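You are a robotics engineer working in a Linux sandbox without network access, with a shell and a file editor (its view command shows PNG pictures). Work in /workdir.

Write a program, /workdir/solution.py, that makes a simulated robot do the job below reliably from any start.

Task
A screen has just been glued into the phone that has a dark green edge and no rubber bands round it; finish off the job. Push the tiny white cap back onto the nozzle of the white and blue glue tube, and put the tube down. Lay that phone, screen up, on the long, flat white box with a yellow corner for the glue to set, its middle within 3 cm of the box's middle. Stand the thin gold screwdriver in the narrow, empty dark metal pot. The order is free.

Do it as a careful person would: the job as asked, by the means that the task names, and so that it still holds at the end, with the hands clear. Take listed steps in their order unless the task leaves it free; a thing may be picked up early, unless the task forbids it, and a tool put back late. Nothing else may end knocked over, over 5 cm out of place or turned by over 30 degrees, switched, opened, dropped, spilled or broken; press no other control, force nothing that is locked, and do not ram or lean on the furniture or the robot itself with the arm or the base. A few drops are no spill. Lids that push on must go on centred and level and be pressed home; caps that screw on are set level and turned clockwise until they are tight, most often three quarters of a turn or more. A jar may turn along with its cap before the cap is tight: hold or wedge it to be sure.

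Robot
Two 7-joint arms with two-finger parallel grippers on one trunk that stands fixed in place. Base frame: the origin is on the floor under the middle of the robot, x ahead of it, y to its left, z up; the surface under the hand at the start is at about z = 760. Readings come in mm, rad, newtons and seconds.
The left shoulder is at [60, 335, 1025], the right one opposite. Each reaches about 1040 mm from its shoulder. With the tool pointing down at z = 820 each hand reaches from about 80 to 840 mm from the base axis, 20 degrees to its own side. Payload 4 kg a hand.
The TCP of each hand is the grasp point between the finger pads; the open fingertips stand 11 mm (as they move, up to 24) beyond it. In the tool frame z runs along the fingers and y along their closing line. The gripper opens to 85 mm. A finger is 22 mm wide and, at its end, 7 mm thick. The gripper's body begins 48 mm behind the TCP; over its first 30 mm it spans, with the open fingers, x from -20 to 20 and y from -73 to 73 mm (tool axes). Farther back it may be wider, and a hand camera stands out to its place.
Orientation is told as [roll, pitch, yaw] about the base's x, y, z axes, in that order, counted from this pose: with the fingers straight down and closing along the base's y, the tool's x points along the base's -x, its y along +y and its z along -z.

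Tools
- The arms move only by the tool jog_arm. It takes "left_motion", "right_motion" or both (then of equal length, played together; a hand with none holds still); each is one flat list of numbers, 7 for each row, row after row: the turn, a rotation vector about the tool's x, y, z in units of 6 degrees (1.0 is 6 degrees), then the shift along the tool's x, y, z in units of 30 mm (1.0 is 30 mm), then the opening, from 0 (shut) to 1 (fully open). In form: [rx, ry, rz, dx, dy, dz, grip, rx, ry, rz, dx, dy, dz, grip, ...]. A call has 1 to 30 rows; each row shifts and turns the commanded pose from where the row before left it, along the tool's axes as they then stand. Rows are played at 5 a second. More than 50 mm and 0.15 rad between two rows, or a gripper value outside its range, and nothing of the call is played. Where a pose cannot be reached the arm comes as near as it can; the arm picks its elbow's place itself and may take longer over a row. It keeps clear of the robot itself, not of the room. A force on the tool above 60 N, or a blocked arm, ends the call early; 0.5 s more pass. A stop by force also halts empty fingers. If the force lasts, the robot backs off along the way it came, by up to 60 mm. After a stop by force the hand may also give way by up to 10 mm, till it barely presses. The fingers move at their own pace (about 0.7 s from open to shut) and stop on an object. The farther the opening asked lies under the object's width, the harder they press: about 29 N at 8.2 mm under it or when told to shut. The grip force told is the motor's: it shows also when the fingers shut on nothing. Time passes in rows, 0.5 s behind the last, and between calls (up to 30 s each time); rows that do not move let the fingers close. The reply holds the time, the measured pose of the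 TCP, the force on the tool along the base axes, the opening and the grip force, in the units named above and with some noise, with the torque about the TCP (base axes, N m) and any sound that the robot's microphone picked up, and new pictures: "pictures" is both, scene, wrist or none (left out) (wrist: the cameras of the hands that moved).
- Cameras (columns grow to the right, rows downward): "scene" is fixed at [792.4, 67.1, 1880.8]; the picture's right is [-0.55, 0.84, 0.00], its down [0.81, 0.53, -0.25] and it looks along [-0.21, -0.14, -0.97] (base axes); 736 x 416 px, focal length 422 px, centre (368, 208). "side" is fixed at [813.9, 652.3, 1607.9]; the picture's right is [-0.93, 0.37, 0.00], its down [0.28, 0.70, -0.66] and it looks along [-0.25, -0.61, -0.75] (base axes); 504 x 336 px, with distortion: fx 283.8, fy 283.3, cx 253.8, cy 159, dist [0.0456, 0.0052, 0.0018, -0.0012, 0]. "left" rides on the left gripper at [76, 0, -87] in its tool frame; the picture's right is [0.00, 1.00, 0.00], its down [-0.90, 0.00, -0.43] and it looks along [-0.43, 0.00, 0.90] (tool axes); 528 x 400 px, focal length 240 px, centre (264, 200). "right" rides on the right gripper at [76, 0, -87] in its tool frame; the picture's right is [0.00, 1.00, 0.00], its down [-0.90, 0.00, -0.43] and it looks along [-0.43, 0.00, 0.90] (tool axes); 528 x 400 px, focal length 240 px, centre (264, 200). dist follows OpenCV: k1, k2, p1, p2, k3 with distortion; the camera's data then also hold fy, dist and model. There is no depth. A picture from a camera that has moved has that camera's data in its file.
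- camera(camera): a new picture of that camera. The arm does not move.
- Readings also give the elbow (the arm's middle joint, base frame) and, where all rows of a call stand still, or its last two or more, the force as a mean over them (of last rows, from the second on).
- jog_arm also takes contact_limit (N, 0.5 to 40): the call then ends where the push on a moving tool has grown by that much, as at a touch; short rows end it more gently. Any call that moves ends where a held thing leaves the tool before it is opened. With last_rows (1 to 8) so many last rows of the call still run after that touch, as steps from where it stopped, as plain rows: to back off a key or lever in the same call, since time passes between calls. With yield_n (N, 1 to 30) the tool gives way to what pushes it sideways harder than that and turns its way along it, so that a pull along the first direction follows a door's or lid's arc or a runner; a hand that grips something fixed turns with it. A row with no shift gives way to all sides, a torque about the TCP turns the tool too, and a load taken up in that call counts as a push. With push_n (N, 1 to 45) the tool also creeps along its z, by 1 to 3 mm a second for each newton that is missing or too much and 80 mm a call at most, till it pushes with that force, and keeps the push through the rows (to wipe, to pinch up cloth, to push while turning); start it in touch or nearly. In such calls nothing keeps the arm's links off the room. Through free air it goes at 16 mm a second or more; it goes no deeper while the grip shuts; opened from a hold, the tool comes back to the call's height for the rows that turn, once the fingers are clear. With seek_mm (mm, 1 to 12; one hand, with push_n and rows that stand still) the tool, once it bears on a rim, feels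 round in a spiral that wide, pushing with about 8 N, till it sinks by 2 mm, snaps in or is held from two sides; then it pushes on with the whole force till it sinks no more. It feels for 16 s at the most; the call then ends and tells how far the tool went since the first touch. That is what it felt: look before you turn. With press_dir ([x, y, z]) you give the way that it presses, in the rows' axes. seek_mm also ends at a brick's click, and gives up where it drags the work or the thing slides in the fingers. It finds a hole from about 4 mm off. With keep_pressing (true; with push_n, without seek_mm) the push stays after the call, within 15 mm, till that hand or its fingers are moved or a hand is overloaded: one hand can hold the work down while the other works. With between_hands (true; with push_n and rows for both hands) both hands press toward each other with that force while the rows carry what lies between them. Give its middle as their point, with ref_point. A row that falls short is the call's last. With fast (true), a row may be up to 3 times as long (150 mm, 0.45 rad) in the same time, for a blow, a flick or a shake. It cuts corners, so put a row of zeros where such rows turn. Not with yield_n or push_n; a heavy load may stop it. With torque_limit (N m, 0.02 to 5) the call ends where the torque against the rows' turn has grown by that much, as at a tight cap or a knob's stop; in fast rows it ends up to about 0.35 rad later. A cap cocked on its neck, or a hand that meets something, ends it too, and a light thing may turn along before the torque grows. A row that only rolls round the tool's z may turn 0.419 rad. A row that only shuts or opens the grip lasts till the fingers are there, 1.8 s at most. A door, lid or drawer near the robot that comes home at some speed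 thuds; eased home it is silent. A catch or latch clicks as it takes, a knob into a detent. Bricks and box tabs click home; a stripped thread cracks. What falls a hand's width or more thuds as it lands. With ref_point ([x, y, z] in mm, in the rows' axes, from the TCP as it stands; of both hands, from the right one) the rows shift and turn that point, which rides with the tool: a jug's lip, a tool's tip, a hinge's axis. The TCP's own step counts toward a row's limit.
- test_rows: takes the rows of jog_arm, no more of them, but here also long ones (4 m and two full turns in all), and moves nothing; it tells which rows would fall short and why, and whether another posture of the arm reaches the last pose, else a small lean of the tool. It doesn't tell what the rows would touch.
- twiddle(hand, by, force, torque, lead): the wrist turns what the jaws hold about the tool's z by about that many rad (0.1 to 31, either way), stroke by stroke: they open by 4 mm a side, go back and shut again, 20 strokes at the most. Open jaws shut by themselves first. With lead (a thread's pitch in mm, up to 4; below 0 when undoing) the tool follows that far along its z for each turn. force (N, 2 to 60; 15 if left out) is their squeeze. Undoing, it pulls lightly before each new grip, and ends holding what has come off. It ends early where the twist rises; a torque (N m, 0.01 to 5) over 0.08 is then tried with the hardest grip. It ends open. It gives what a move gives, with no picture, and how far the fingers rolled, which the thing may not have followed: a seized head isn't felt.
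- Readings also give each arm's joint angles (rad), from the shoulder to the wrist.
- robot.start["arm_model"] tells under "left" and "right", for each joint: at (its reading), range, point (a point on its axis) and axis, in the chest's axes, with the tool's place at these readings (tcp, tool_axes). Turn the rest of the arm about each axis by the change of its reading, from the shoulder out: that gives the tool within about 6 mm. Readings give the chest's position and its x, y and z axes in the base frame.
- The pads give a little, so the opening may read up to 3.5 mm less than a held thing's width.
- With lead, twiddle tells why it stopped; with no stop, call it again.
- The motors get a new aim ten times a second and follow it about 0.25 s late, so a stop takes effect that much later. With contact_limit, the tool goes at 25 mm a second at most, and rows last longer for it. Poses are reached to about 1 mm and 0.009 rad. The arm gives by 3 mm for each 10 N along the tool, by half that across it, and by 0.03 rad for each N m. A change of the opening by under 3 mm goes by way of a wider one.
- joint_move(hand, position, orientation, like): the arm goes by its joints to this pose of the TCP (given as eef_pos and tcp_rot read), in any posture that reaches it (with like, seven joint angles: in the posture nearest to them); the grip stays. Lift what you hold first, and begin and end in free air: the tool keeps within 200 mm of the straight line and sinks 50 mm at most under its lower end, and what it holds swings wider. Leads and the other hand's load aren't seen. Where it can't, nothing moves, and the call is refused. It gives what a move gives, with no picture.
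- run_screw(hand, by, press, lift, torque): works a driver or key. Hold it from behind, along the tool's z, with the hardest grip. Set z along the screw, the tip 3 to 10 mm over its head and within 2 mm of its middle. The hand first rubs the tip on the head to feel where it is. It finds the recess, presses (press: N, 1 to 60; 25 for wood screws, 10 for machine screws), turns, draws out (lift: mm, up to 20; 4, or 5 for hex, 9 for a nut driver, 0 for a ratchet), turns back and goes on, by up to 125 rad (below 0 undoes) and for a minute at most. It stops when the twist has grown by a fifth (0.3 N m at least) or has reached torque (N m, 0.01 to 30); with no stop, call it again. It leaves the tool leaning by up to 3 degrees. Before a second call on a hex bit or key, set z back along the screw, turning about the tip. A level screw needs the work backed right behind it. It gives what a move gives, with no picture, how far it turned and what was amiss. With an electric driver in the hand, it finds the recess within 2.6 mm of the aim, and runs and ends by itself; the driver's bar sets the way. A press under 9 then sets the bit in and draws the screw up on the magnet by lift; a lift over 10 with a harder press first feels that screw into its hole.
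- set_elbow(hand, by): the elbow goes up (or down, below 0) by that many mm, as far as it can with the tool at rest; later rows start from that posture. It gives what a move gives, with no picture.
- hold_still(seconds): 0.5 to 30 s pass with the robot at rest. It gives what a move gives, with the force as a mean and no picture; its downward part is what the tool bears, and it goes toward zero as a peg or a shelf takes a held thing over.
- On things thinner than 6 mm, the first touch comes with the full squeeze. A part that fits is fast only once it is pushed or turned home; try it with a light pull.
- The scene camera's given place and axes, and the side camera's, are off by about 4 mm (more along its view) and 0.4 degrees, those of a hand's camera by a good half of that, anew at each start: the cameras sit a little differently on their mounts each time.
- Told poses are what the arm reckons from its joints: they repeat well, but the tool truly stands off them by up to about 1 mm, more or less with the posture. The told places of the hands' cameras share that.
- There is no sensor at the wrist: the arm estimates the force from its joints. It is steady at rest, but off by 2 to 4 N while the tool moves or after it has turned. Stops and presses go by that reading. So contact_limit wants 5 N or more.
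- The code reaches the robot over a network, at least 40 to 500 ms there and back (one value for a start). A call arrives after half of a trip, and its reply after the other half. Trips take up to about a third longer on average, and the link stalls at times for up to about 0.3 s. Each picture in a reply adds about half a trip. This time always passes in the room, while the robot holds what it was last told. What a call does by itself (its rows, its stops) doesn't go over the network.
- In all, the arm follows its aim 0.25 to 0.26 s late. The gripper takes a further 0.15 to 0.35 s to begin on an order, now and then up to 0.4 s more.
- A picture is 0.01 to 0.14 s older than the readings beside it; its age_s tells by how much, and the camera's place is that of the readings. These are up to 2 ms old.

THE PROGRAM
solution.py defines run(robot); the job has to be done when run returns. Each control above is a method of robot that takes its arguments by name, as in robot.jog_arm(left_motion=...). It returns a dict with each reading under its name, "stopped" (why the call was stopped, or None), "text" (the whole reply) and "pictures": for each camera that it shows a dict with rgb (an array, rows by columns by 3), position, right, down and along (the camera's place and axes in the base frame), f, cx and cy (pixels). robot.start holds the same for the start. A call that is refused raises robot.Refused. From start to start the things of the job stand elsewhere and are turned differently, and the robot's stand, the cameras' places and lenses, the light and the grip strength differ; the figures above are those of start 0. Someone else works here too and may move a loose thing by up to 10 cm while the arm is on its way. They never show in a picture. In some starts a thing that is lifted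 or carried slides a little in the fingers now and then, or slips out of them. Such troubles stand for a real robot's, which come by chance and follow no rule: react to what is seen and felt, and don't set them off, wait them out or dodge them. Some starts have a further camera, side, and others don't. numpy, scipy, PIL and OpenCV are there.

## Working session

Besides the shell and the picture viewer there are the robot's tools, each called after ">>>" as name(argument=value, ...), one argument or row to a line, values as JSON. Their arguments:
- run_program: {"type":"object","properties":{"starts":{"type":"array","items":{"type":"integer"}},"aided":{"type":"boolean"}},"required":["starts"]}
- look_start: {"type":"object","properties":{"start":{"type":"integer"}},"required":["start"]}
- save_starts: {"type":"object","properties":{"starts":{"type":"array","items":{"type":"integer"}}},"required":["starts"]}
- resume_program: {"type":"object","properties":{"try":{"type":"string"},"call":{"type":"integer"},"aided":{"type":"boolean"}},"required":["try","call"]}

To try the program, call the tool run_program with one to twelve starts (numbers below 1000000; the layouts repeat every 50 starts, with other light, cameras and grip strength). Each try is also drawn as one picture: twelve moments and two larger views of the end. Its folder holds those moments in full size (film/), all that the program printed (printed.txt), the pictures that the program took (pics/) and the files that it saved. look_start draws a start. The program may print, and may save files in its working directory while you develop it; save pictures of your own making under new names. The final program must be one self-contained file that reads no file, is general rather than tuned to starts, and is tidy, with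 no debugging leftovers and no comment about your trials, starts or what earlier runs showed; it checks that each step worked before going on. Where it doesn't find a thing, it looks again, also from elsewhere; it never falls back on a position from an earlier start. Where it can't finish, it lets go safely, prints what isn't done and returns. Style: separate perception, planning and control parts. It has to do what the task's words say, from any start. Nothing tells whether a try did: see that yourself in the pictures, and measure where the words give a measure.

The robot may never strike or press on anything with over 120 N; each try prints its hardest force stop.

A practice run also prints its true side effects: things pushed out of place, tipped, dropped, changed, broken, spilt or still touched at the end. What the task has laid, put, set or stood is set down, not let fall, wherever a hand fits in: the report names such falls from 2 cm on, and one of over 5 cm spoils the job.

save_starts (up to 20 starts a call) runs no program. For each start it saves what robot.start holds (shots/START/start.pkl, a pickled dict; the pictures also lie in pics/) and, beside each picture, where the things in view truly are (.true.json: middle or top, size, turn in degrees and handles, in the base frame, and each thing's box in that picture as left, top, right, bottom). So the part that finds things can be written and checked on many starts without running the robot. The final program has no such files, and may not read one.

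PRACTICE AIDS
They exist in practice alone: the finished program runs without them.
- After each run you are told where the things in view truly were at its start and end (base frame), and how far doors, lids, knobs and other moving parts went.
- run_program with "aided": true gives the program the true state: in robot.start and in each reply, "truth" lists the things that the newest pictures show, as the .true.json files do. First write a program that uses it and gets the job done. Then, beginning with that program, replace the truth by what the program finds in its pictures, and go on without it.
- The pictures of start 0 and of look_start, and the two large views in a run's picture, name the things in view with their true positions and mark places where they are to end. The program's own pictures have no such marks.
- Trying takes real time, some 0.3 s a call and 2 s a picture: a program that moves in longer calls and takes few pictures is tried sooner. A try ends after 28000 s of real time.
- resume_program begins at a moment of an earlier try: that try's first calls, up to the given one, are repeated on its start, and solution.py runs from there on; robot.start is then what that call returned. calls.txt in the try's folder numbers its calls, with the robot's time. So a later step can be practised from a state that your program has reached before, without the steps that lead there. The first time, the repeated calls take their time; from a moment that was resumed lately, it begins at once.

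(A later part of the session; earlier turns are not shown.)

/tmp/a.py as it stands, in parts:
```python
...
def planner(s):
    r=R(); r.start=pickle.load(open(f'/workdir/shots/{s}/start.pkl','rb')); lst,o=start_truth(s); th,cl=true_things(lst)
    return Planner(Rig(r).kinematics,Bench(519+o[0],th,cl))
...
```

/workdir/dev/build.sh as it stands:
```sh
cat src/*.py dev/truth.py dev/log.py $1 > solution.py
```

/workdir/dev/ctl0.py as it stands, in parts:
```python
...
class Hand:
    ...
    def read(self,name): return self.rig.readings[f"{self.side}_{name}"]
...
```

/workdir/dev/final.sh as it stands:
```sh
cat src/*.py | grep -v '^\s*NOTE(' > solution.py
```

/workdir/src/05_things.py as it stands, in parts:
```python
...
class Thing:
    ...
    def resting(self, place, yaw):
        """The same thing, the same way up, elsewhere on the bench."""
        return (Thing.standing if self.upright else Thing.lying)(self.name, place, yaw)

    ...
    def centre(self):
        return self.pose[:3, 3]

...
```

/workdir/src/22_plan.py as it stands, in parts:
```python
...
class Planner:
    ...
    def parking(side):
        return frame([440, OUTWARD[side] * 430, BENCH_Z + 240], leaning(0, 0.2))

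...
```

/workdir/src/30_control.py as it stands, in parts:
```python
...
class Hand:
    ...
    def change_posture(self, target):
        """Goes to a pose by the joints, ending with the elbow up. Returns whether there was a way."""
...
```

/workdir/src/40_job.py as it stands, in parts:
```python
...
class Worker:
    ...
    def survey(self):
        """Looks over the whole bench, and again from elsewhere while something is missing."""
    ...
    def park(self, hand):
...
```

>>> run_program(
  starts=[150,156,159,171],
  aided=true,
)

```text
start 150: the program ran to its end; ended at 213 s after 99 calls; force stops 0; side effects: none; picture: runs/036_start150/film.png
truly, at the start (base frame, mm): glue tube middle [650.0, -61.0, 768.0], turned -90.0 degrees; green phone middle [713.0, 58.0, 764.0], turned -90.0 degrees; screen box middle [724.0, 353.0, 769.0], turned -76.0 degrees; pentalobe screwdriver middle [593.0, 131.0, 764.0], turned 122.0 degrees; steel pot middle [708.0, -428.0, 795.0], turned -37.0 degrees; glue cap middle [630.0, -150.0, 769.0], turned -90.0 degrees; watch display middle [620.0, -280.0, 764.0], turned -90.0 degrees
truly, at the end (base frame, mm): glue tube middle [649.0, -59.0, 768.0], turned 90.0 degrees; green phone middle [713.0, 58.0, 764.0], turned -90.0 degrees; screen box middle [724.0, 353.0, 769.0], turned -76.0 degrees; pentalobe screwdriver middle [593.0, 131.0, 764.0], turned 122.0 degrees; steel pot middle [708.0, -428.0, 795.0], turned -37.0 degrees; board brush middle [650.0, -500.0, 766.0], turned 0.0 degrees; watch display middle [620.0, -280.0, 764.0], turned -90.0 degrees; connector board middle [703.0, -610.0, 766.0], turned -6.0 degrees; camera parts box middle [700.0, -625.0, 772.0], turned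 -10.0 degrees; camera module middle [697.0, -641.0, 767.0], turned -14.0 degrees
truly, parts that move: solder sucker plunger slides from 0 (shut) to 24 (open) mm: -0 at the start, -0 to -0 on the way, -0 at the end
The job is done.

start 156: the program ran to its end; ended at 244 s after 99 calls; force stops 0; side effects: none; picture: runs/036_start156/film.png
truly, at the start (base frame, mm): glue tube middle [649.0, -161.0, 768.0], turned -90.0 degrees; green phone middle [765.0, 26.0, 764.0], turned -90.0 degrees; screen box middle [668.0, 247.0, 769.0], turned 42.0 degrees; pentalobe screwdriver middle [642.0, -56.0, 764.0], turned 165.0 degrees; steel pot middle [778.0, -483.0, 795.0], turned 4.0 degrees
truly, at the end (base frame, mm): glue tube middle [650.0, -161.0, 768.0], turned 88.0 degrees; green phone middle [765.0, 26.0, 764.0], turned -90.0 degrees; screen box middle [668.0, 247.0, 769.0], turned 42.0 degrees; pentalobe screwdriver middle [642.0, -56.0, 764.0], turned 165.0 degrees; steel pot middle [778.0, -483.0, 795.0], turned 4.0 degrees; watch display middle [620.0, -380.0, 764.0], turned -90.0 degrees; board brush middle [650.0, -600.0, 766.0], turned 0.0 degrees; glue cap middle [590.0, -160.0, 774.0], turned 85.0 degrees; booster volt dial middle [565.0, 739.0, 778.0], turned to 0.0 degrees (shut 0.0, open 270.0); battery booster middle [660.0, 765.0, 807.0], turned -90.0 degrees; booster power button middle [574.0, 795.0, 778.0], slid to -0.0 (shut 0.0, open 2.0); connector board middle [703.0, -710.0, 766.0], turned -6.0 degrees
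truly, parts that move: booster volt dial turns from 0 (shut) to 270 (open) degrees: 0 at the start, 0 to 0 on the way, 0 at the end; solder sucker plunger slides from 0 (shut) to 24 (open) mm: -0 at the start, -0 to -0 on the way, -0 at the end; booster power button slides from 0 (shut) to 2 (open) mm: -0 at the start, -0 to -0 on the way, -0 at the end
The job is done.

start 159: the program ran to its end; ended at 213 s after 92 calls; force stops 0; side effects: none; picture: runs/036_start159/film.png
truly, at the start (base frame, mm): glue tube middle [700.0, -111.0, 768.0], turned -90.0 degrees; green phone middle [637.0, 155.0, 764.0], turned -90.0 degrees; screen box middle [821.0, 429.0, 769.0], turned -64.0 degrees; pentalobe screwdriver middle [798.0, -167.0, 764.0], turned 72.0 degrees; steel pot middle [697.0, -422.0, 795.0], turned 25.0 degrees; glue cap middle [680.0, -200.0, 769.0], turned -90.0 degrees; watch display middle [670.0, -330.0, 764.0], turned -90.0 degrees
truly, at the end (base frame, mm): glue tube middle [700.0, -110.0, 768.0], turned 89.0 degrees; green phone middle [637.0, 155.0, 764.0], turned -90.0 degrees; screen box middle [821.0, 429.0, 769.0], turned -64.0 degrees; pentalobe screwdriver middle [798.0, -167.0, 764.0], turned 72.0 degrees; steel pot middle [697.0, -422.0, 795.0], turned 25.0 degrees; watch display middle [670.0, -330.0, 764.0], turned -90.0 degrees; board brush middle [700.0, -549.0, 766.0], turned 0.0 degrees; glue cap middle [641.0, -110.0, 774.0], turned 86.0 degrees
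truly, parts that move: solder sucker plunger slides from 0 (shut) to 24 (open) mm: -0 at the start, -0 to -0 on the way, -0 at the end; booster volt dial turns from 0 (shut) to 270 (open) degrees: 0 at the start, 0 to 0 on the way, 0 at the end
The job is done.

start 171: the program ran to its end; ended at 242 s after 94 calls; force stops 0; side effects: none; picture: runs/036_start171/film.png
truly, at the start (base frame, mm): glue tube middle [749.0, -161.0, 768.0], turned -90.0 degrees; green phone middle [869.0, -51.0, 764.0], turned -90.0 degrees; screen box middle [741.0, 334.0, 769.0], turned -62.0 degrees; pentalobe screwdriver middle [697.0, -70.0, 764.0], turned -57.0 degrees; steel pot middle [811.0, -226.0, 795.0], turned 106.0 degrees
truly, at the end (base frame, mm): glue tube middle [749.0, -180.0, 768.0], turned 87.0 degrees; green phone middle [869.0, -51.0, 764.0], turned -90.0 degrees; screen box middle [741.0, 334.0, 769.0], turned -62.0 degrees; pentalobe screwdriver middle [697.0, -70.0, 764.0], turned -57.0 degrees; steel pot middle [811.0, -226.0, 795.0], turned 106.0 degrees; watch display middle [720.0, -380.0, 764.0], turned -90.0 degrees; glue cap middle [690.0, -178.0, 774.0], turned 91.0 degrees; board brush middle [750.0, -600.0, 766.0], turned 0.0 degrees; booster volt dial middle [665.0, 739.0, 778.0], turned to 0.0 degrees (shut 0.0, open 270.0)
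truly, parts that move: booster volt dial turns from 0 (shut) to 270 (open) degrees: 0 at the start, 0 to 0 on the way, 0 at the end; solder sucker plunger slides from 0 (shut) to 24 (open) mm: -0 at the start, -0 to -0 on the way, -0 at the end
The job is done.
```

```bash
cd /workdir; cat > dev/hoff.py <<'E'
def hook(job):
    def run():
        for hand in job.hands.values(): hand.change_posture(job.planner.parking(hand.side))
        job.survey(); t=job.bench['tube']; key=(int(round(t.centre[0]/50)*50),int(round((t.centre[1]+11)/50)*50-11))
        dx,dy,a,flip={(650,-61):(18,22,-14,0),(650,-161):(0,0,-14,1),(700,-111):(18,22,-14,1),(750,-161):(0,-40,0,0)}[key]
        job.tube_home=t.resting(t.centre+[dx,dy,0],t.yaw+np.radians(a))
        job.planner.anywhere=lambda g,o: job.tube_home.pose
        (job.turn_tube_over if flip else job.return_tube)()
        for hand in job.hands.values(): job.park(hand)
        print(key,dx,dy,a,flip)
    job.run=run
E
sh dev/build.sh dev/hoff.py
```

```text
(no output)
```

>>> run_program(
  starts=[150,156,159,171],
  aided=true,
)

```text
start 150: the program ran to its end; ended at 73 s after 30 calls; force stops 0; side effects: none; picture: runs/037_start150/film.png
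truly, at the start (base frame, mm): glue tube middle [650.0, -61.0, 768.0], turned -90.0 degrees; green phone middle [713.0, 58.0, 764.0], turned -90.0 degrees; screen box middle [724.0, 353.0, 769.0], turned -76.0 degrees; pentalobe screwdriver middle [593.0, 131.0, 764.0], turned 122.0 degrees; steel pot middle [708.0, -428.0, 795.0], turned -37.0 degrees; glue cap middle [630.0, -150.0, 769.0], turned -90.0 degrees; watch display middle [620.0, -280.0, 764.0], turned -90.0 degrees
truly, at the end (base frame, mm): glue tube middle [668.0, -37.0, 768.0], turned -105.0 degrees; green phone middle [715.0, 59.0, 764.0], turned -89.0 degrees; screen box middle [724.0, 353.0, 769.0], turned -76.0 degrees; pentalobe screwdriver middle [593.0, 131.0, 764.0], turned 122.0 degrees; steel pot middle [708.0, -428.0, 795.0], turned -37.0 degrees; board brush middle [650.0, -500.0, 766.0], turned 0.0 degrees; watch display middle [620.0, -280.0, 764.0], turned -90.0 degrees; connector board middle [703.0, -610.0, 766.0], turned -6.0 degrees; camera parts box middle [700.0, -625.0, 772.0], turned -10.0 degrees; camera module middle [697.0, -641.0, 767.0], turned -14.0 degrees; glue cap middle [630.0, -150.0, 769.0], turned -90.0 degrees
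truly, parts that move: solder sucker plunger slides from 0 (shut) to 24 (open) mm: -0 at the start, -0 to -0 on the way, -0 at the end
(650, -61) 18 22 -14 0

start 156: the program ran to its end; ended at 130 s after 48 calls; force stops 0; side effects: none; picture: runs/037_start156/film.png
truly, at the start (base frame, mm): glue tube middle [649.0, -161.0, 768.0], turned -90.0 degrees; green phone middle [765.0, 26.0, 764.0], turned -90.0 degrees; screen box middle [668.0, 247.0, 769.0], turned 42.0 degrees; pentalobe screwdriver middle [642.0, -56.0, 764.0], turned 165.0 degrees; steel pot middle [778.0, -483.0, 795.0], turned 4.0 degrees
truly, at the end (base frame, mm): glue tube middle [651.0, -161.0, 768.0], turned 74.0 degrees; green phone middle [765.0, 26.0, 764.0], turned -90.0 degrees; screen box middle [668.0, 247.0, 769.0], turned 42.0 degrees; pentalobe screwdriver middle [642.0, -56.0, 764.0], turned 165.0 degrees; steel pot middle [778.0, -483.0, 795.0], turned 4.0 degrees; watch display middle [620.0, -380.0, 764.0], turned -90.0 degrees; glue cap middle [630.0, -250.0, 769.0], turned -90.0 degrees; board brush middle [650.0, -600.0, 766.0], turned 0.0 degrees; connector board middle [703.0, -710.0, 766.0], turned -6.0 degrees
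truly, parts that move: booster volt dial turns from 0 (shut) to 270 (open) degrees: 0 at the start, 0 to 0 on the way, 0 at the end; solder sucker plunger slides from 0 (shut) to 24 (open) mm: -0 at the start, -0 to -0 on the way, -0 at the end
(650, -161) 0 0 -14 1

start 159: the program ran to its end; ended at 122 s after 48 calls; force stops 0; side effects: glue tube was pushed out of place; picture: runs/037_start159/film.png
truly, at the start (base frame, mm): glue tube middle [700.0, -111.0, 768.0], turned -90.0 degrees; green phone middle [637.0, 155.0, 764.0], turned -90.0 degrees; screen box middle [821.0, 429.0, 769.0], turned -64.0 degrees; pentalobe screwdriver middle [798.0, -167.0, 764.0], turned 72.0 degrees; steel pot middle [697.0, -422.0, 795.0], turned 25.0 degrees; glue cap middle [680.0, -200.0, 769.0], turned -90.0 degrees; watch display middle [670.0, -330.0, 764.0], turned -90.0 degrees
truly, at the end (base frame, mm): glue tube middle [718.0, -87.0, 768.0], turned 76.0 degrees; green phone middle [637.0, 155.0, 764.0], turned -90.0 degrees; screen box middle [821.0, 429.0, 769.0], turned -64.0 degrees; pentalobe screwdriver middle [798.0, -167.0, 764.0], turned 72.0 degrees; steel pot middle [697.0, -422.0, 795.0], turned 25.0 degrees; watch display middle [670.0, -330.0, 764.0], turned -90.0 degrees; board brush middle [700.0, -549.0, 766.0], turned 0.0 degrees; glue cap middle [680.0, -200.0, 769.0], turned -90.0 degrees
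truly, parts that move: solder sucker plunger slides from 0 (shut) to 24 (open) mm: -0 at the start, -0 to -0 on the way, -0 at the end
(700, -111) 18 22 -14 1

start 171: the program ran to its end; ended at 80 s after 30 calls; force stops 0; side effects: none; picture: runs/037_start171/film.png
truly, at the start (base frame, mm): glue tube middle [749.0, -161.0, 768.0], turned -90.0 degrees; green phone middle [869.0, -51.0, 764.0], turned -90.0 degrees; screen box middle [741.0, 334.0, 769.0], turned -62.0 degrees; pentalobe screwdriver middle [697.0, -70.0, 764.0], turned -57.0 degrees; steel pot middle [811.0, -226.0, 795.0], turned 106.0 degrees
truly, at the end (base frame, mm): glue tube middle [750.0, -202.0, 768.0], turned -91.0 degrees; green phone middle [869.0, -51.0, 764.0], turned -90.0 degrees; screen box middle [741.0, 334.0, 769.0], turned -62.0 degrees; pentalobe screwdriver middle [697.0, -70.0, 764.0], turned -57.0 degrees; steel pot middle [814.0, -229.0, 795.0], turned 107.0 degrees; watch display middle [720.0, -380.0, 764.0], turned -90.0 degrees; board brush middle [750.0, -600.0, 766.0], turned 0.0 degrees; booster volt dial middle [665.0, 739.0, 778.0], turned to 0.0 degrees (shut 0.0, open 270.0)
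truly, parts that move: booster volt dial turns from 0 (shut) to 270 (open) degrees: 0 at the start, 0 to 0 on the way, 0 at the end; solder sucker plunger slides from 0 (shut) to 24 (open) mm: -0 at the start, -0 to -0 on the way, -0 at the end
(750, -161) 0 -40 0 0
```

```bash
cd /workdir && sh dev/final.sh && wc -l solution.py && awk 'length>120' solution.py | wc -l && grep -n -i -E "NOTE\(|open\(|trial|start [0-9]|debug|TODO|truth|imwrite|\.save\(" solution.py; python3 -c "import ast;ast.parse(open('solution.py').read());print('ok')"; ls runs | tail -20
```

```text
1903 solution.py
0
ok
032_start64
032_start71
032_start73
032_start80
033_start121
033_start123
033_start130
033_start154
033_start155
033_start165
034_start154
035_start154
036_start150
036_start156
036_start159
036_start171
037_start150
037_start156
037_start159
037_start171
```

```bash
cd /workdir && sed -n 1,480p solution.py
```

```text
"""Finish a phone repair: cap the glue tube, stand the screwdriver in its pot, lay the phone on its box.

Lengths are in mm and angles in radians. Poses are 4 x 4 matrices, in the base frame unless named otherwise.
The file has four parts: perception, planning, control and the job that strings them together.
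"""
import copy
import functools
import itertools
import re
from dataclasses import dataclass, field, replace

import cv2
import numpy as np
from scipy import ndimage, optimize, spatial
from scipy.spatial.transform import Rotation, Slerp

BENCH_Z = 760.0
SIDES = ("left", "right")
OUTWARD = {"left": 1, "right": -1}
X, Y, Z = np.eye(3)
TOOL_DOWN = np.diag([-1.0, 1.0, -1.0])
FULL_GAP = 85.0
CAMERA_MOUNT = np.array([76.0, 0.0, -87.0])
CAMERA_AXIS = np.array([-0.43, 0.0, 0.9])


class Trouble(Exception):
    """A step did not work out."""


class Slip(Trouble):
    """A thing has left the fingers."""

    def __init__(self, thing):
        super().__init__(f"the {thing.name} is not in the fingers")
        self.thing = thing


def unit(v):
    v = np.asarray(v, float)
    return v / np.linalg.norm(v, axis=-1, keepdims=True)


def turn(axis, angle):
    return Rotation.from_rotvec(unit(axis) * angle).as_matrix()


def turn_vector(rotation):
    return Rotation.from_matrix(rotation).as_rotvec()


def heading(yaw):
    return np.array([np.cos(yaw), np.sin(yaw), 0.0])


def wrap(angle, period=2 * np.pi):
    return (angle + period / 2) % period - period / 2


def frame(position, rotation=np.eye(3)):
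    pose = np.eye(4)
    pose[:3, :3], pose[:3, 3] = rotation, position
    return pose


def axes_from(z, x):
    """The rotation with this z axis whose x axis comes nearest to the given one."""
    z = unit(z)
    x = unit(x - z * (x @ z))
    return np.column_stack([x, np.cross(z, x), z])


def shifted(pose, by):
    return frame(pose[:3, 3] + by, pose[:3, :3])


def drawn_back(tool, by):
    return shifted(tool, -tool[:3, 2] * by)


def apply(pose, points):
    return np.asarray(points, float) @ pose[:3, :3].T + pose[:3, 3]


def between(a, b, share):
    step = Rotation.from_rotvec(share * turn_vector(a[:3, :3].T @ b[:3, :3])).as_matrix()
    return frame(a[:3, 3] + share * (b[:3, 3] - a[:3, 3]), a[:3, :3] @ step)


def pose_gap(a, b):
    """Distance and angle between two poses."""
    return np.linalg.norm(a[:3, 3] - b[:3, 3]), np.linalg.norm(turn_vector(a[:3, :3].T @ b[:3, :3]))


def finger_reach(gap):
    """How far the fingertips stand beyond the TCP at this opening."""
    return float(np.interp(gap, [0, 9, 20, 40, 60, 74.5, 85], [23.9, 24.3, 24.1, 22.6, 19.0, 15.3, 11.0]))


# Length, width and height of each thing. Its x axis runs along its length: to the nozzle, the tip or the mouth.
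SIZES = {"tube": (102, 42, 24), "cap": (18, 11, 11), "driver": (100, 8, 8),
         "phone": (158, 74, 8), "box": (190, 95, 18), "pot": (32, 32, 70)}
# A tapering thing lies with its x axis rising by this angle and its middle at this height.
TAPERS = {"tube": (np.radians(6), 8.0), "cap": (np.radians(5), 5.0)}
POT_FLOOR = 3.0


@dataclass
class Thing:
    name: str
    pose: np.ndarray
    size: tuple

    @classmethod
    def lying(cls, name, place, yaw, base=BENCH_Z):
        size, rotation = SIZES[name], turn(Z, yaw)
        height = size[2] / 2
        if name in TAPERS:
            rise, height = TAPERS[name]
            rotation = rotation @ turn(Y, -rise)
        return cls(name, frame([place[0], place[1], base + height], rotation), size)

    @classmethod
    def standing(cls, name, place, yaw=0.0, base=BENCH_Z):
        size = SIZES[name]
        return cls(name, frame([place[0], place[1], base + size[0] / 2], turn(Z, yaw) @ turn(Y, np.pi / 2)), size)

    def resting(self, place, yaw):
        """The same thing, the same way up, elsewhere on the bench."""
        return (Thing.standing if self.upright else Thing.lying)(self.name, place, yaw)

    def at(self, pose):
        return Thing(self.name, pose, self.size)

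    @property
    def centre(self):
        return self.pose[:3, 3]

    @property
    def axis(self):
        return self.pose[:3, 0]

    @property
    def front(self):
        return self.centre + self.axis * self.size[0] / 2

    @property
    def yaw(self):
        return np.arctan2(-self.pose[0, 1], self.pose[1, 1])

    @property
    def upright(self):
        return abs(self.axis[2]) > 0.7

    @property
    def raised(self):
        """Whether it rests, wholly or in part, on something else than the bench."""
        return self.centre[2] > self.resting(self.centre, self.yaw).centre[2] + 0.5

    def corners(self):
        return apply(self.pose, np.array(list(itertools.product((-0.5, 0.5), repeat=3))) * self.size)

    def points(self):
        grid = [np.linspace(-s / 2, s / 2, 2 + int(s / 12)) for s in self.size]
        return apply(self.pose, np.array(list(itertools.product(*grid))))

    def distance(self, points):
        outside = np.abs((points - self.centre) @ self.pose[:3, :3]) - np.array(self.size) / 2
        return np.linalg.norm(np.maximum(outside, 0), axis=-1) + np.minimum(outside.max(-1), 0)


def cap_seat(tube_pose):
    """The pose of the cap when it sits on the tube."""
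    return tube_pose @ frame([(SIZES["tube"][0] + SIZES["cap"][0]) / 2, 0, 0], turn(Z, np.pi))


def turned_over(pose):
    """The pose of a thing with its other face counted as the upper one."""
    return pose @ frame([0, 0, 0], turn(X, np.pi))


def hand_parts(gap):
    """The hand as prisms in the tool frame, each given by two rectangles (x from, x to, y from, y to, z).

    The first two are the finger pads.
    """
    tip, half = finger_reach(gap), gap / 2
    knuckle = 46 + 27 * gap / FULL_GAP
    finger = [[(-11, 11, half, half + 7.5, tip), (-11, 11, half, half + 7.5, tip - 38)],
              [(-9, 9, half + 7, half + 12, tip - 9), (-11, 11, half + 7, half + 18, tip - 38)],
              [(-19, 19, half + 2, half + 21, tip - 38), (-20, 20, 8, knuckle, -62)]]
    parts = [[(a, b, s * c, s * d, z) for a, b, c, d, z in part] for part in finger for s in (1, -1)]
    for rectangle, near, far in [((-20, 20, -knuckle, knuckle), -57, -78), ((-34, 34, -34, 34), -78, -310),
                                 ((38, 101, -14, 14), -76, -112), ((38, 87, -48, 48), -137, -165),
                                 ((-58, -38, -15, 15), -77, -115)]:
        parts.append([(*rectangle, near), (*rectangle, far)])
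    return [np.array([[[(x, y, r[4]) for y in r[2:4]] for x in r[:2]] for r in part], float) for part in parts]


# ======================================================================================================
# Perception
# ======================================================================================================

def ramp(values, low, high):
    return np.clip((values - low) / (high - low), 0, 1)


def colour_cues(image):
    """How much each pixel looks like each kind of surface, from 0 to 1, judged against the bench's wood."""
    red, green, blue = np.moveaxis(image, 2, 0)
    # Where the red channel is at its limit, pale yellow is overexposed wood.
    burnt = ramp(red, 242, 252) * ramp(blue / (green + 1), 0.35, 0.45)
    red = red + burnt * np.maximum(2 * green - blue - red, 0)
    warmth, saturation = (red - green) / (red + 12), (red - blue) / (red + 12)
    hue = (green - blue) / np.maximum(red - blue, 10)
    orange = (warmth > 0.18) & (warmth < 0.55) & (saturation > 0.4) & (red > 70)
    wood_level, wood_hue = (np.percentile(red[orange], 65), np.median(hue[orange])) if orange.any() else (200, 0.48)
    brightness = image.max(2) / wood_level
    dark = 1 - ramp(brightness, 0.3, 0.5)
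    cool = 1 - ramp(warmth, 0.08, 0.2)
    gold = ramp(hue - wood_hue, 0.05, 0.17) * ramp(saturation, 0.25, 0.45) * ramp(brightness, 0.2, 0.4)
    wood = (1 - dark) * (1 - cool) * (1 - gold)
    # Thin metal shows by how its colour differs from that of the wood right around it.
    ground = cv2.blur(image * wood[..., None], (41, 41)) / (cv2.blur(wood, (41, 41))[..., None] + 1e-3)
    redder, greener, bluer = np.moveaxis(np.log((image + 15) / (ground + 15)), 2, 0)
    steel = ramp(bluer - greener, 0.06, 0.22)
    return {"dark": dark, "dim": 1 - ramp(brightness, 0.42, 0.62), "wood": wood, "gold": gold,
            "green": ramp((green - np.maximum(red, 0.85 * blue)) / (green + 12), -0.01, 0.12),
            "blue": ramp((blue - red) / (blue + red + 12), 0.1, 0.3),
            "pale": np.maximum(cool, steel) * ramp(brightness, 0.35, 0.6),
            "metal": ramp(greener - redder, 0.02, 0.08), "brass": ramp(greener - bluer, 0.04, 0.18), "steel": steel}


class View:
    """A picture with its camera. A hand's own fingers are masked in the pictures of its camera."""

    def __init__(self, picture, tool=None, gap=None, mount_error=np.zeros(3)):
        self.tool, self.gap = tool, gap
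        self.position = np.array(picture["position"]) + (0 if tool is None else tool[:3, :3] @ mount_error)
        self.axes = np.array([picture[name] for name in ("right", "down", "along")])
        self.focal = np.array([picture["f"], picture.get("fy", picture["f"])])
        self.centre = np.array([picture["cx"], picture["cy"]]) - 0.5
        self.distortion = picture.get("dist")
        self.image = cv2.GaussianBlur(np.asarray(picture["rgb"], np.float32), (0, 0), 0.6)
        self.cues = colour_cues(self.image)
        self.open = np.ones(self.image.shape[:2], np.float32)
        if tool is not None:
            for part in hand_parts(gap)[:7]:
                cv2.fillConvexPoly(self.open, self.silhouette(apply(tool, part)), 0)

    def silhouette(self, part):
        return np.int32(cv2.convexHull(self.project(part)).round())

    def without(self, things, rims=()):
        """The same view with these things masked, and with the rims of some others."""
        view = copy.copy(self)
        view.open = self.open.copy()
        for thing, filled_in in [(thing, True) for thing in things] + [(thing, False) for thing in rims]:
            for part in shape_of(thing):
                if ((part - self.position) @ self.axes[2]).min() > 5:
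                    cv2.polylines(view.open, [self.silhouette(part)], True, 0, 4 if filled_in else 5)
                    if filled_in:
                        cv2.fillConvexPoly(view.open, self.silhouette(part), 0)
        return view

    def project(self, points):
        """The pixels of points, one row for each."""
        local = (np.reshape(points, (-1, 3)) - self.position) @ self.axes.T
        x, y = (local[:, :2] / np.maximum(local[:, 2:], 1)).T
        if self.distortion is not None:
            k1, k2, p1, p2, k3 = self.distortion
            r2 = np.minimum(x * x + y * y, 2)
            radial = 1 + r2 * (k1 + r2 * (k2 + r2 * k3))
            x, y = (x * radial + 2 * p1 * x * y + p2 * (r2 + 2 * x * x),
                    y * radial + 2 * p2 * x * y + p1 * (r2 + 2 * y * y))
        return np.float32(np.clip(np.column_stack([x, y]) * self.focal + self.centre, -1e4, 1e4))

    def outline(self, parts, hidden_by=()):
        """Points on the outline of convex parts as seen from here, with their outward normals in the picture.

        The parts merge with each other and with those that they are hidden by, unless that is None.
        """
        hulls = []
        for part in (*parts, *(hidden_by or ())):
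            pixels = self.project(part)
            order = cv2.convexHull(pixels, returnPoints=False)[:, 0]
            hulls.append((np.reshape(part, (-1, 3))[order], pixels[order]))
        points, normals = [], []
        for k, (corners, pixels) in enumerate(hulls[:len(parts)]):
            steps = np.roll(pixels, -1, 0) - pixels
            lengths = np.linalg.norm(steps, axis=1) + 1e-6
            stations = np.arange(0.5, lengths.sum(), max(1.5, lengths.sum() / 120))
            side = np.searchsorted(np.cumsum(lengths), stations).clip(0, len(steps) - 1)
            share = 1 - (np.cumsum(lengths)[side] - stations) / lengths[side]
            found = corners[side] + (np.roll(corners, -1, 0) - corners)[side] * share[:, None]
            others = [other for j, (_, other) in enumerate(hulls) if j != k and hidden_by is not None]
            free = np.array([all(cv2.pointPolygonTest(other, pixel.tolist(), True) < -1 for other in others)
                             for pixel in self.project(found)], bool)
            points.append(found[free])
            normals.append((steps[:, ::-1] * [1, -1] / lengths[:, None])[side][free])
        return np.vstack(points), np.vstack(normals)

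    def edge_strength(self, pixels, normals, offsets):
        """How much it looks like the edge of a thing at each offset along each normal, from 0 to 1."""
        def along(image, shift):
            return sample(image, pixels[:, None] + normals[:, None] * (offsets + shift)[:, None])

        inner, outer = along(self.image, -1), along(self.image, 1)
        contrast = np.linalg.norm(outer - inner, axis=2) / (np.linalg.norm(outer + inner, axis=2) / 2 + 60)
        wood, dark = (along(self.cues[cue], 2) - along(self.cues[cue], -2) for cue in ("wood", "dark"))
        return contrast / (contrast + 0.3) * (0.4 + 0.6 * np.maximum(wood, -dark).clip(0))


def sample(image, pixels, outside=cv2.BORDER_REPLICATE):
    return cv2.remap(image, np.float32(pixels), None, cv2.INTER_LINEAR, borderMode=outside)


def fit_outline(parts, pose, views, twists, stiffness=0.01, hidden_by=()):
    """The pose at which the outline of the parts lies best on edges in the views, and how well it does, from 0 to 1.

    Each twist is a way in which the pose may be off, as far as it may: a shift and a turn about the pose's origin.
    """
    twists, total, quality = np.array(twists, float), np.zeros(len(twists)), 0.0
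    grid = np.array(list(itertools.product(np.linspace(-1, 1, 11 if len(twists) < 4 else 7), repeat=len(twists))))
    for scale in (1.0, 0.5, 0.25, 0.1):
        scores, count = np.zeros(len(grid)), 10
        for view in views:
            points, normals = view.outline([apply(pose, part) for part in parts], hidden_by)
            pixels = view.project(points)
            if len(points):
                around = pixels[:, None] + normals[:, None] * np.array([[-2], [2]])
                keep = sample(view.open, around, cv2.BORDER_CONSTANT).min(1) > 0.9
                points, normals, pixels = points[keep], normals[keep], pixels[keep]
            if not len(points):
                continue
            motions = [twist[:3] + np.cross(twist[3:], points - pose[:3, 3]) for twist in twists * scale]
            rates = np.array([((view.project(points + motion / 10) - pixels) * normals).sum(1) * 10
                              for motion in motions])
            reach = int(np.abs(rates).sum(0).max() * 4) + 12
            strength = view.edge_strength(pixels, normals, np.arange(-reach, reach + 1) / 4)
            strength = ndimage.gaussian_filter1d(strength, 1 + np.abs(rates).mean() / 2, axis=1)
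            scores += strength[np.arange(len(points)), np.rint(grid @ rates * 4).astype(int) + reach].sum(1)
            count += len(points)
        best = np.argmax(scores / count - stiffness * ((total + grid * scale) ** 2).sum(1))
        step, quality = grid[best] * scale @ twists, scores[best] / count
        total += grid[best] * scale
        pose = frame(pose[:3, 3] + step[:3], Rotation.from_rotvec(step[3:]).as_matrix() @ pose[:3, :3])
    return pose, quality


def twists(shifts=(), turns=()):
    return [[*shift, 0, 0, 0] for shift in shifts] + [[0, 0, 0, *axis] for axis in turns]


def mount_error(shots):
    """How far a hand's camera sits from its told place, in the tool frame, as shown by where its open fingers appear.

    Each shot is a picture with the pose of the tool.
    """
    views = [View({**picture, "position": apply(np.linalg.inv(tool), picture["position"]),
                   **{name: picture[name] @ tool[:3, :3] for name in ("right", "down", "along")}})
             for picture, tool in shots]
    pad = np.array([(x * width, y, z) for width, z in ((9.4, 10.3), (11.3, -27.2))
                    for x in (-1, 1) for y in (42.5, 50.3)])
    pose, _ = fit_outline([pad, pad * [1, -1, 1]], np.eye(4), views, twists(8 * np.eye(3)),
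                          hidden_by=hand_parts(FULL_GAP)[2:6])
    return -pose[:3, 3]


def lathe(*stations):
    """A convex part, from its cross-sections along x: (x, radius) or (x, half width, half height)."""
    angles = np.linspace(0, 2 * np.pi, 20, endpoint=False)
    return np.array([(x, radii[0] * np.cos(a), radii[-1] * np.sin(a)) for x, *radii in stations for a in angles])


def slab(size, rounding):
    """A flat convex part with rounded corners."""
    angles = (np.arange(24) + 0.5) * np.pi / 12
    around = np.column_stack([np.cos(angles), np.sin(angles)])
    rim = np.sign(around) * (np.array(size[:2]) / 2 - rounding) + around * rounding
    return np.array([(*corner, z * size[2] / 2) for corner in rim for z in (-1, 1)])


SHAPES = {
    "tube": [lathe((-51, 21.8, 0.8), (36, 14.5, 12), (42, 5)), lathe((42, 4.5), (51, 4.5)),
             lathe((51, 0.7), (63, 0.7))],
    "cap": [lathe((9, 5.5), (2, 5), (-7.6, 2.1))],
    "driver": [lathe((-50, 2), (-48, 3.6), (12, 3.6), (20, 2)), lathe((20, 1.3), (50, 1.3))],
    "phone": [slab((*SIZES["phone"][:2], 2), 9)],
    "box": [slab(SIZES["box"], 0.5)],
    "pot": [lathe((-35, 16), (35, 16))[:, ::-1]],
}
# How far the outline of each thing is slid along and across it, and turned, when it is fitted to pictures.
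LEEWAYS = {"tube": (8, 8, 0.13), "cap": (4, 4, 0.45), "driver": (2, 5, 0.08),
           "phone": (12, 12, 0.12), "box": (12, 12, 0.1), "pot": (5, 5, 0)}


def shape_of(thing):
    return [apply(thing.pose, part) for part in SHAPES[thing.name]] if thing.name in SHAPES else [thing.corners()]


def area(xs, ys):
    return np.array(list(itertools.product(xs, ys)), float)


def filled(length, width):
    return area(*(np.linspace(-extent / 2, extent / 2, 2 + extent // 3) for extent in (length, width)))


def around(*corners):
    """Points along the polygon with these corners and their mirror images across the x axis."""
    loop = np.array([*corners, *[(x, -y) for x, y in corners[::-1]], corners[0]], float)
    return np.vstack([np.linspace(a, b, 2 + int(np.linalg.norm(b - a) / 3)) for a, b in zip(loop, loop[1:])])


def rings(*radii):
    return np.array([radius * heading(angle)[:2] for radius in radii for angle in np.arange(16) * np.pi / 8])


TUBE_BODY = np.array([(x, share * (16 - x / 16)) for x in range(-47, 37, 4) for share in (-0.9, -0.45, 0, 0.45, 0.9)])
# What tells each thing: (cue, whether it is there, at which height, at which points seen from above).
# Half of the first mark has to be in sight.
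MARKS = {
    "box": [("wood", False, 18, filled(180, 87)), ("pale", True, 18, around((-91, 43), (91, 43))),
            ("wood", True, 9, around((-107, 60), (107, 60)))],
    "phone": [("wood", False, 8, filled(150, 66)), ("dark", True, 8, around((-73, 32), (73, 32))),
              ("dark", False, 4, around((-87, 45), (87, 45)))],
    "phone's edge": [("green", True, 7, around((-78, 36.5), (78, 36.5))), ("dark", True, 8, filled(150, 66)),
                     ("green", False, 4, around((-89, 47), (89, 47)))],
    "tube": [("pale", True, 11, TUBE_BODY), ("pale", False, 8, around((-57, 28), (36, 22), (52, 10)))],
    "pot": [("dim", True, 3, rings(5, 11)), ("dim", True, 35, rings(5, 11)), ("wood", False, 70, rings(7, 13)),
            ("dark", False, 0, rings(25))],
    "driver": [("brass", True, 4, area(range(-46, 16), (-3, 3))), ("brass", False, 4, area(range(24, 50), (-3, 3))),
               ("metal", True, 4, area(range(-48, 49), [0])), ("metal", False, 4, around((-57, 8), (57, 8))),
               ("steel", True, 4, area(range(23, 48), [0])),
               ("steel", False, 4, around((-57, 4), (18, 4), (22, 7), (57, 7)))],
    "cap": [("pale", True, 5, rings(0.5, 2.5)), ("pale", False, 4, rings(14))],
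}


class Chart:
    """The colour cues of several views, laid onto level planes over a part of the bench. Rows run along x."""

    STEP = 2.0

    def __init__(self, views, low, high, near_edge=None):
        self.views, self.layers = views, {}
        self.places = np.stack(np.meshgrid(*[np.arange(a, b, self.STEP) for a, b in zip(low, high)], indexing="ij"), -1)
        self.inset = np.full(self.places.shape[:2], np.inf)
        if near_edge:
            self.inset = Bench.DEPTH / 2 - np.abs(self.places[..., 0] - near_edge - Bench.DEPTH / 2)
        self.on_wood = self.inset > 2

    def readings(self, cue, height):
        """What each view shows of a cue, and how much that counts: 1 for the nearest, 0 beyond the wood."""
        points = np.dstack([self.places, np.full(self.on_wood.shape, BENCH_Z + height)])
        values, nearness, seen = [], [], []
        for view in self.views:
            pixels = view.project(points).reshape(self.places.shape)
            values.append(sample(view.cues[cue], pixels))
            nearness.append(np.linalg.norm(points - view.position, axis=2) ** -3)
            seen.append(sample(view.open, pixels, cv2.BORDER_CONSTANT) * self.on_wood)
        return np.array(values), nearness / np.max(nearness, 0) * seen

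    def layer(self, cue, height):
        """The mean of a cue over the views, weighted by how well it is known, and that weight."""
        if (cue, height) not in self.layers:
            values, weights = self.readings(cue, height)
            total = np.maximum(weights.sum(0), 0.9)
            self.layers[cue, height] = np.float32([(values * weights).sum(0), weights.sum(0)] / total)
        return self.layers[cue, height]

    def match(self, name, yaw, base):
        """How well a thing's marks agree with the views at each place, from 0 to 1."""
        shares, least_seen = [], 0.9 if name == "cap" else 0.55
        for cue, present, height, points in MARKS[name]:
            cells = np.rint(points @ turn(Z, yaw)[:2, :2].T / self.STEP).astype(int)
            half = np.abs(cells).max(0)
            kernel = np.zeros(2 * half + 1, np.float32)
            np.add.at(kernel, tuple((cells + half).T), 1 / len(cells))
```

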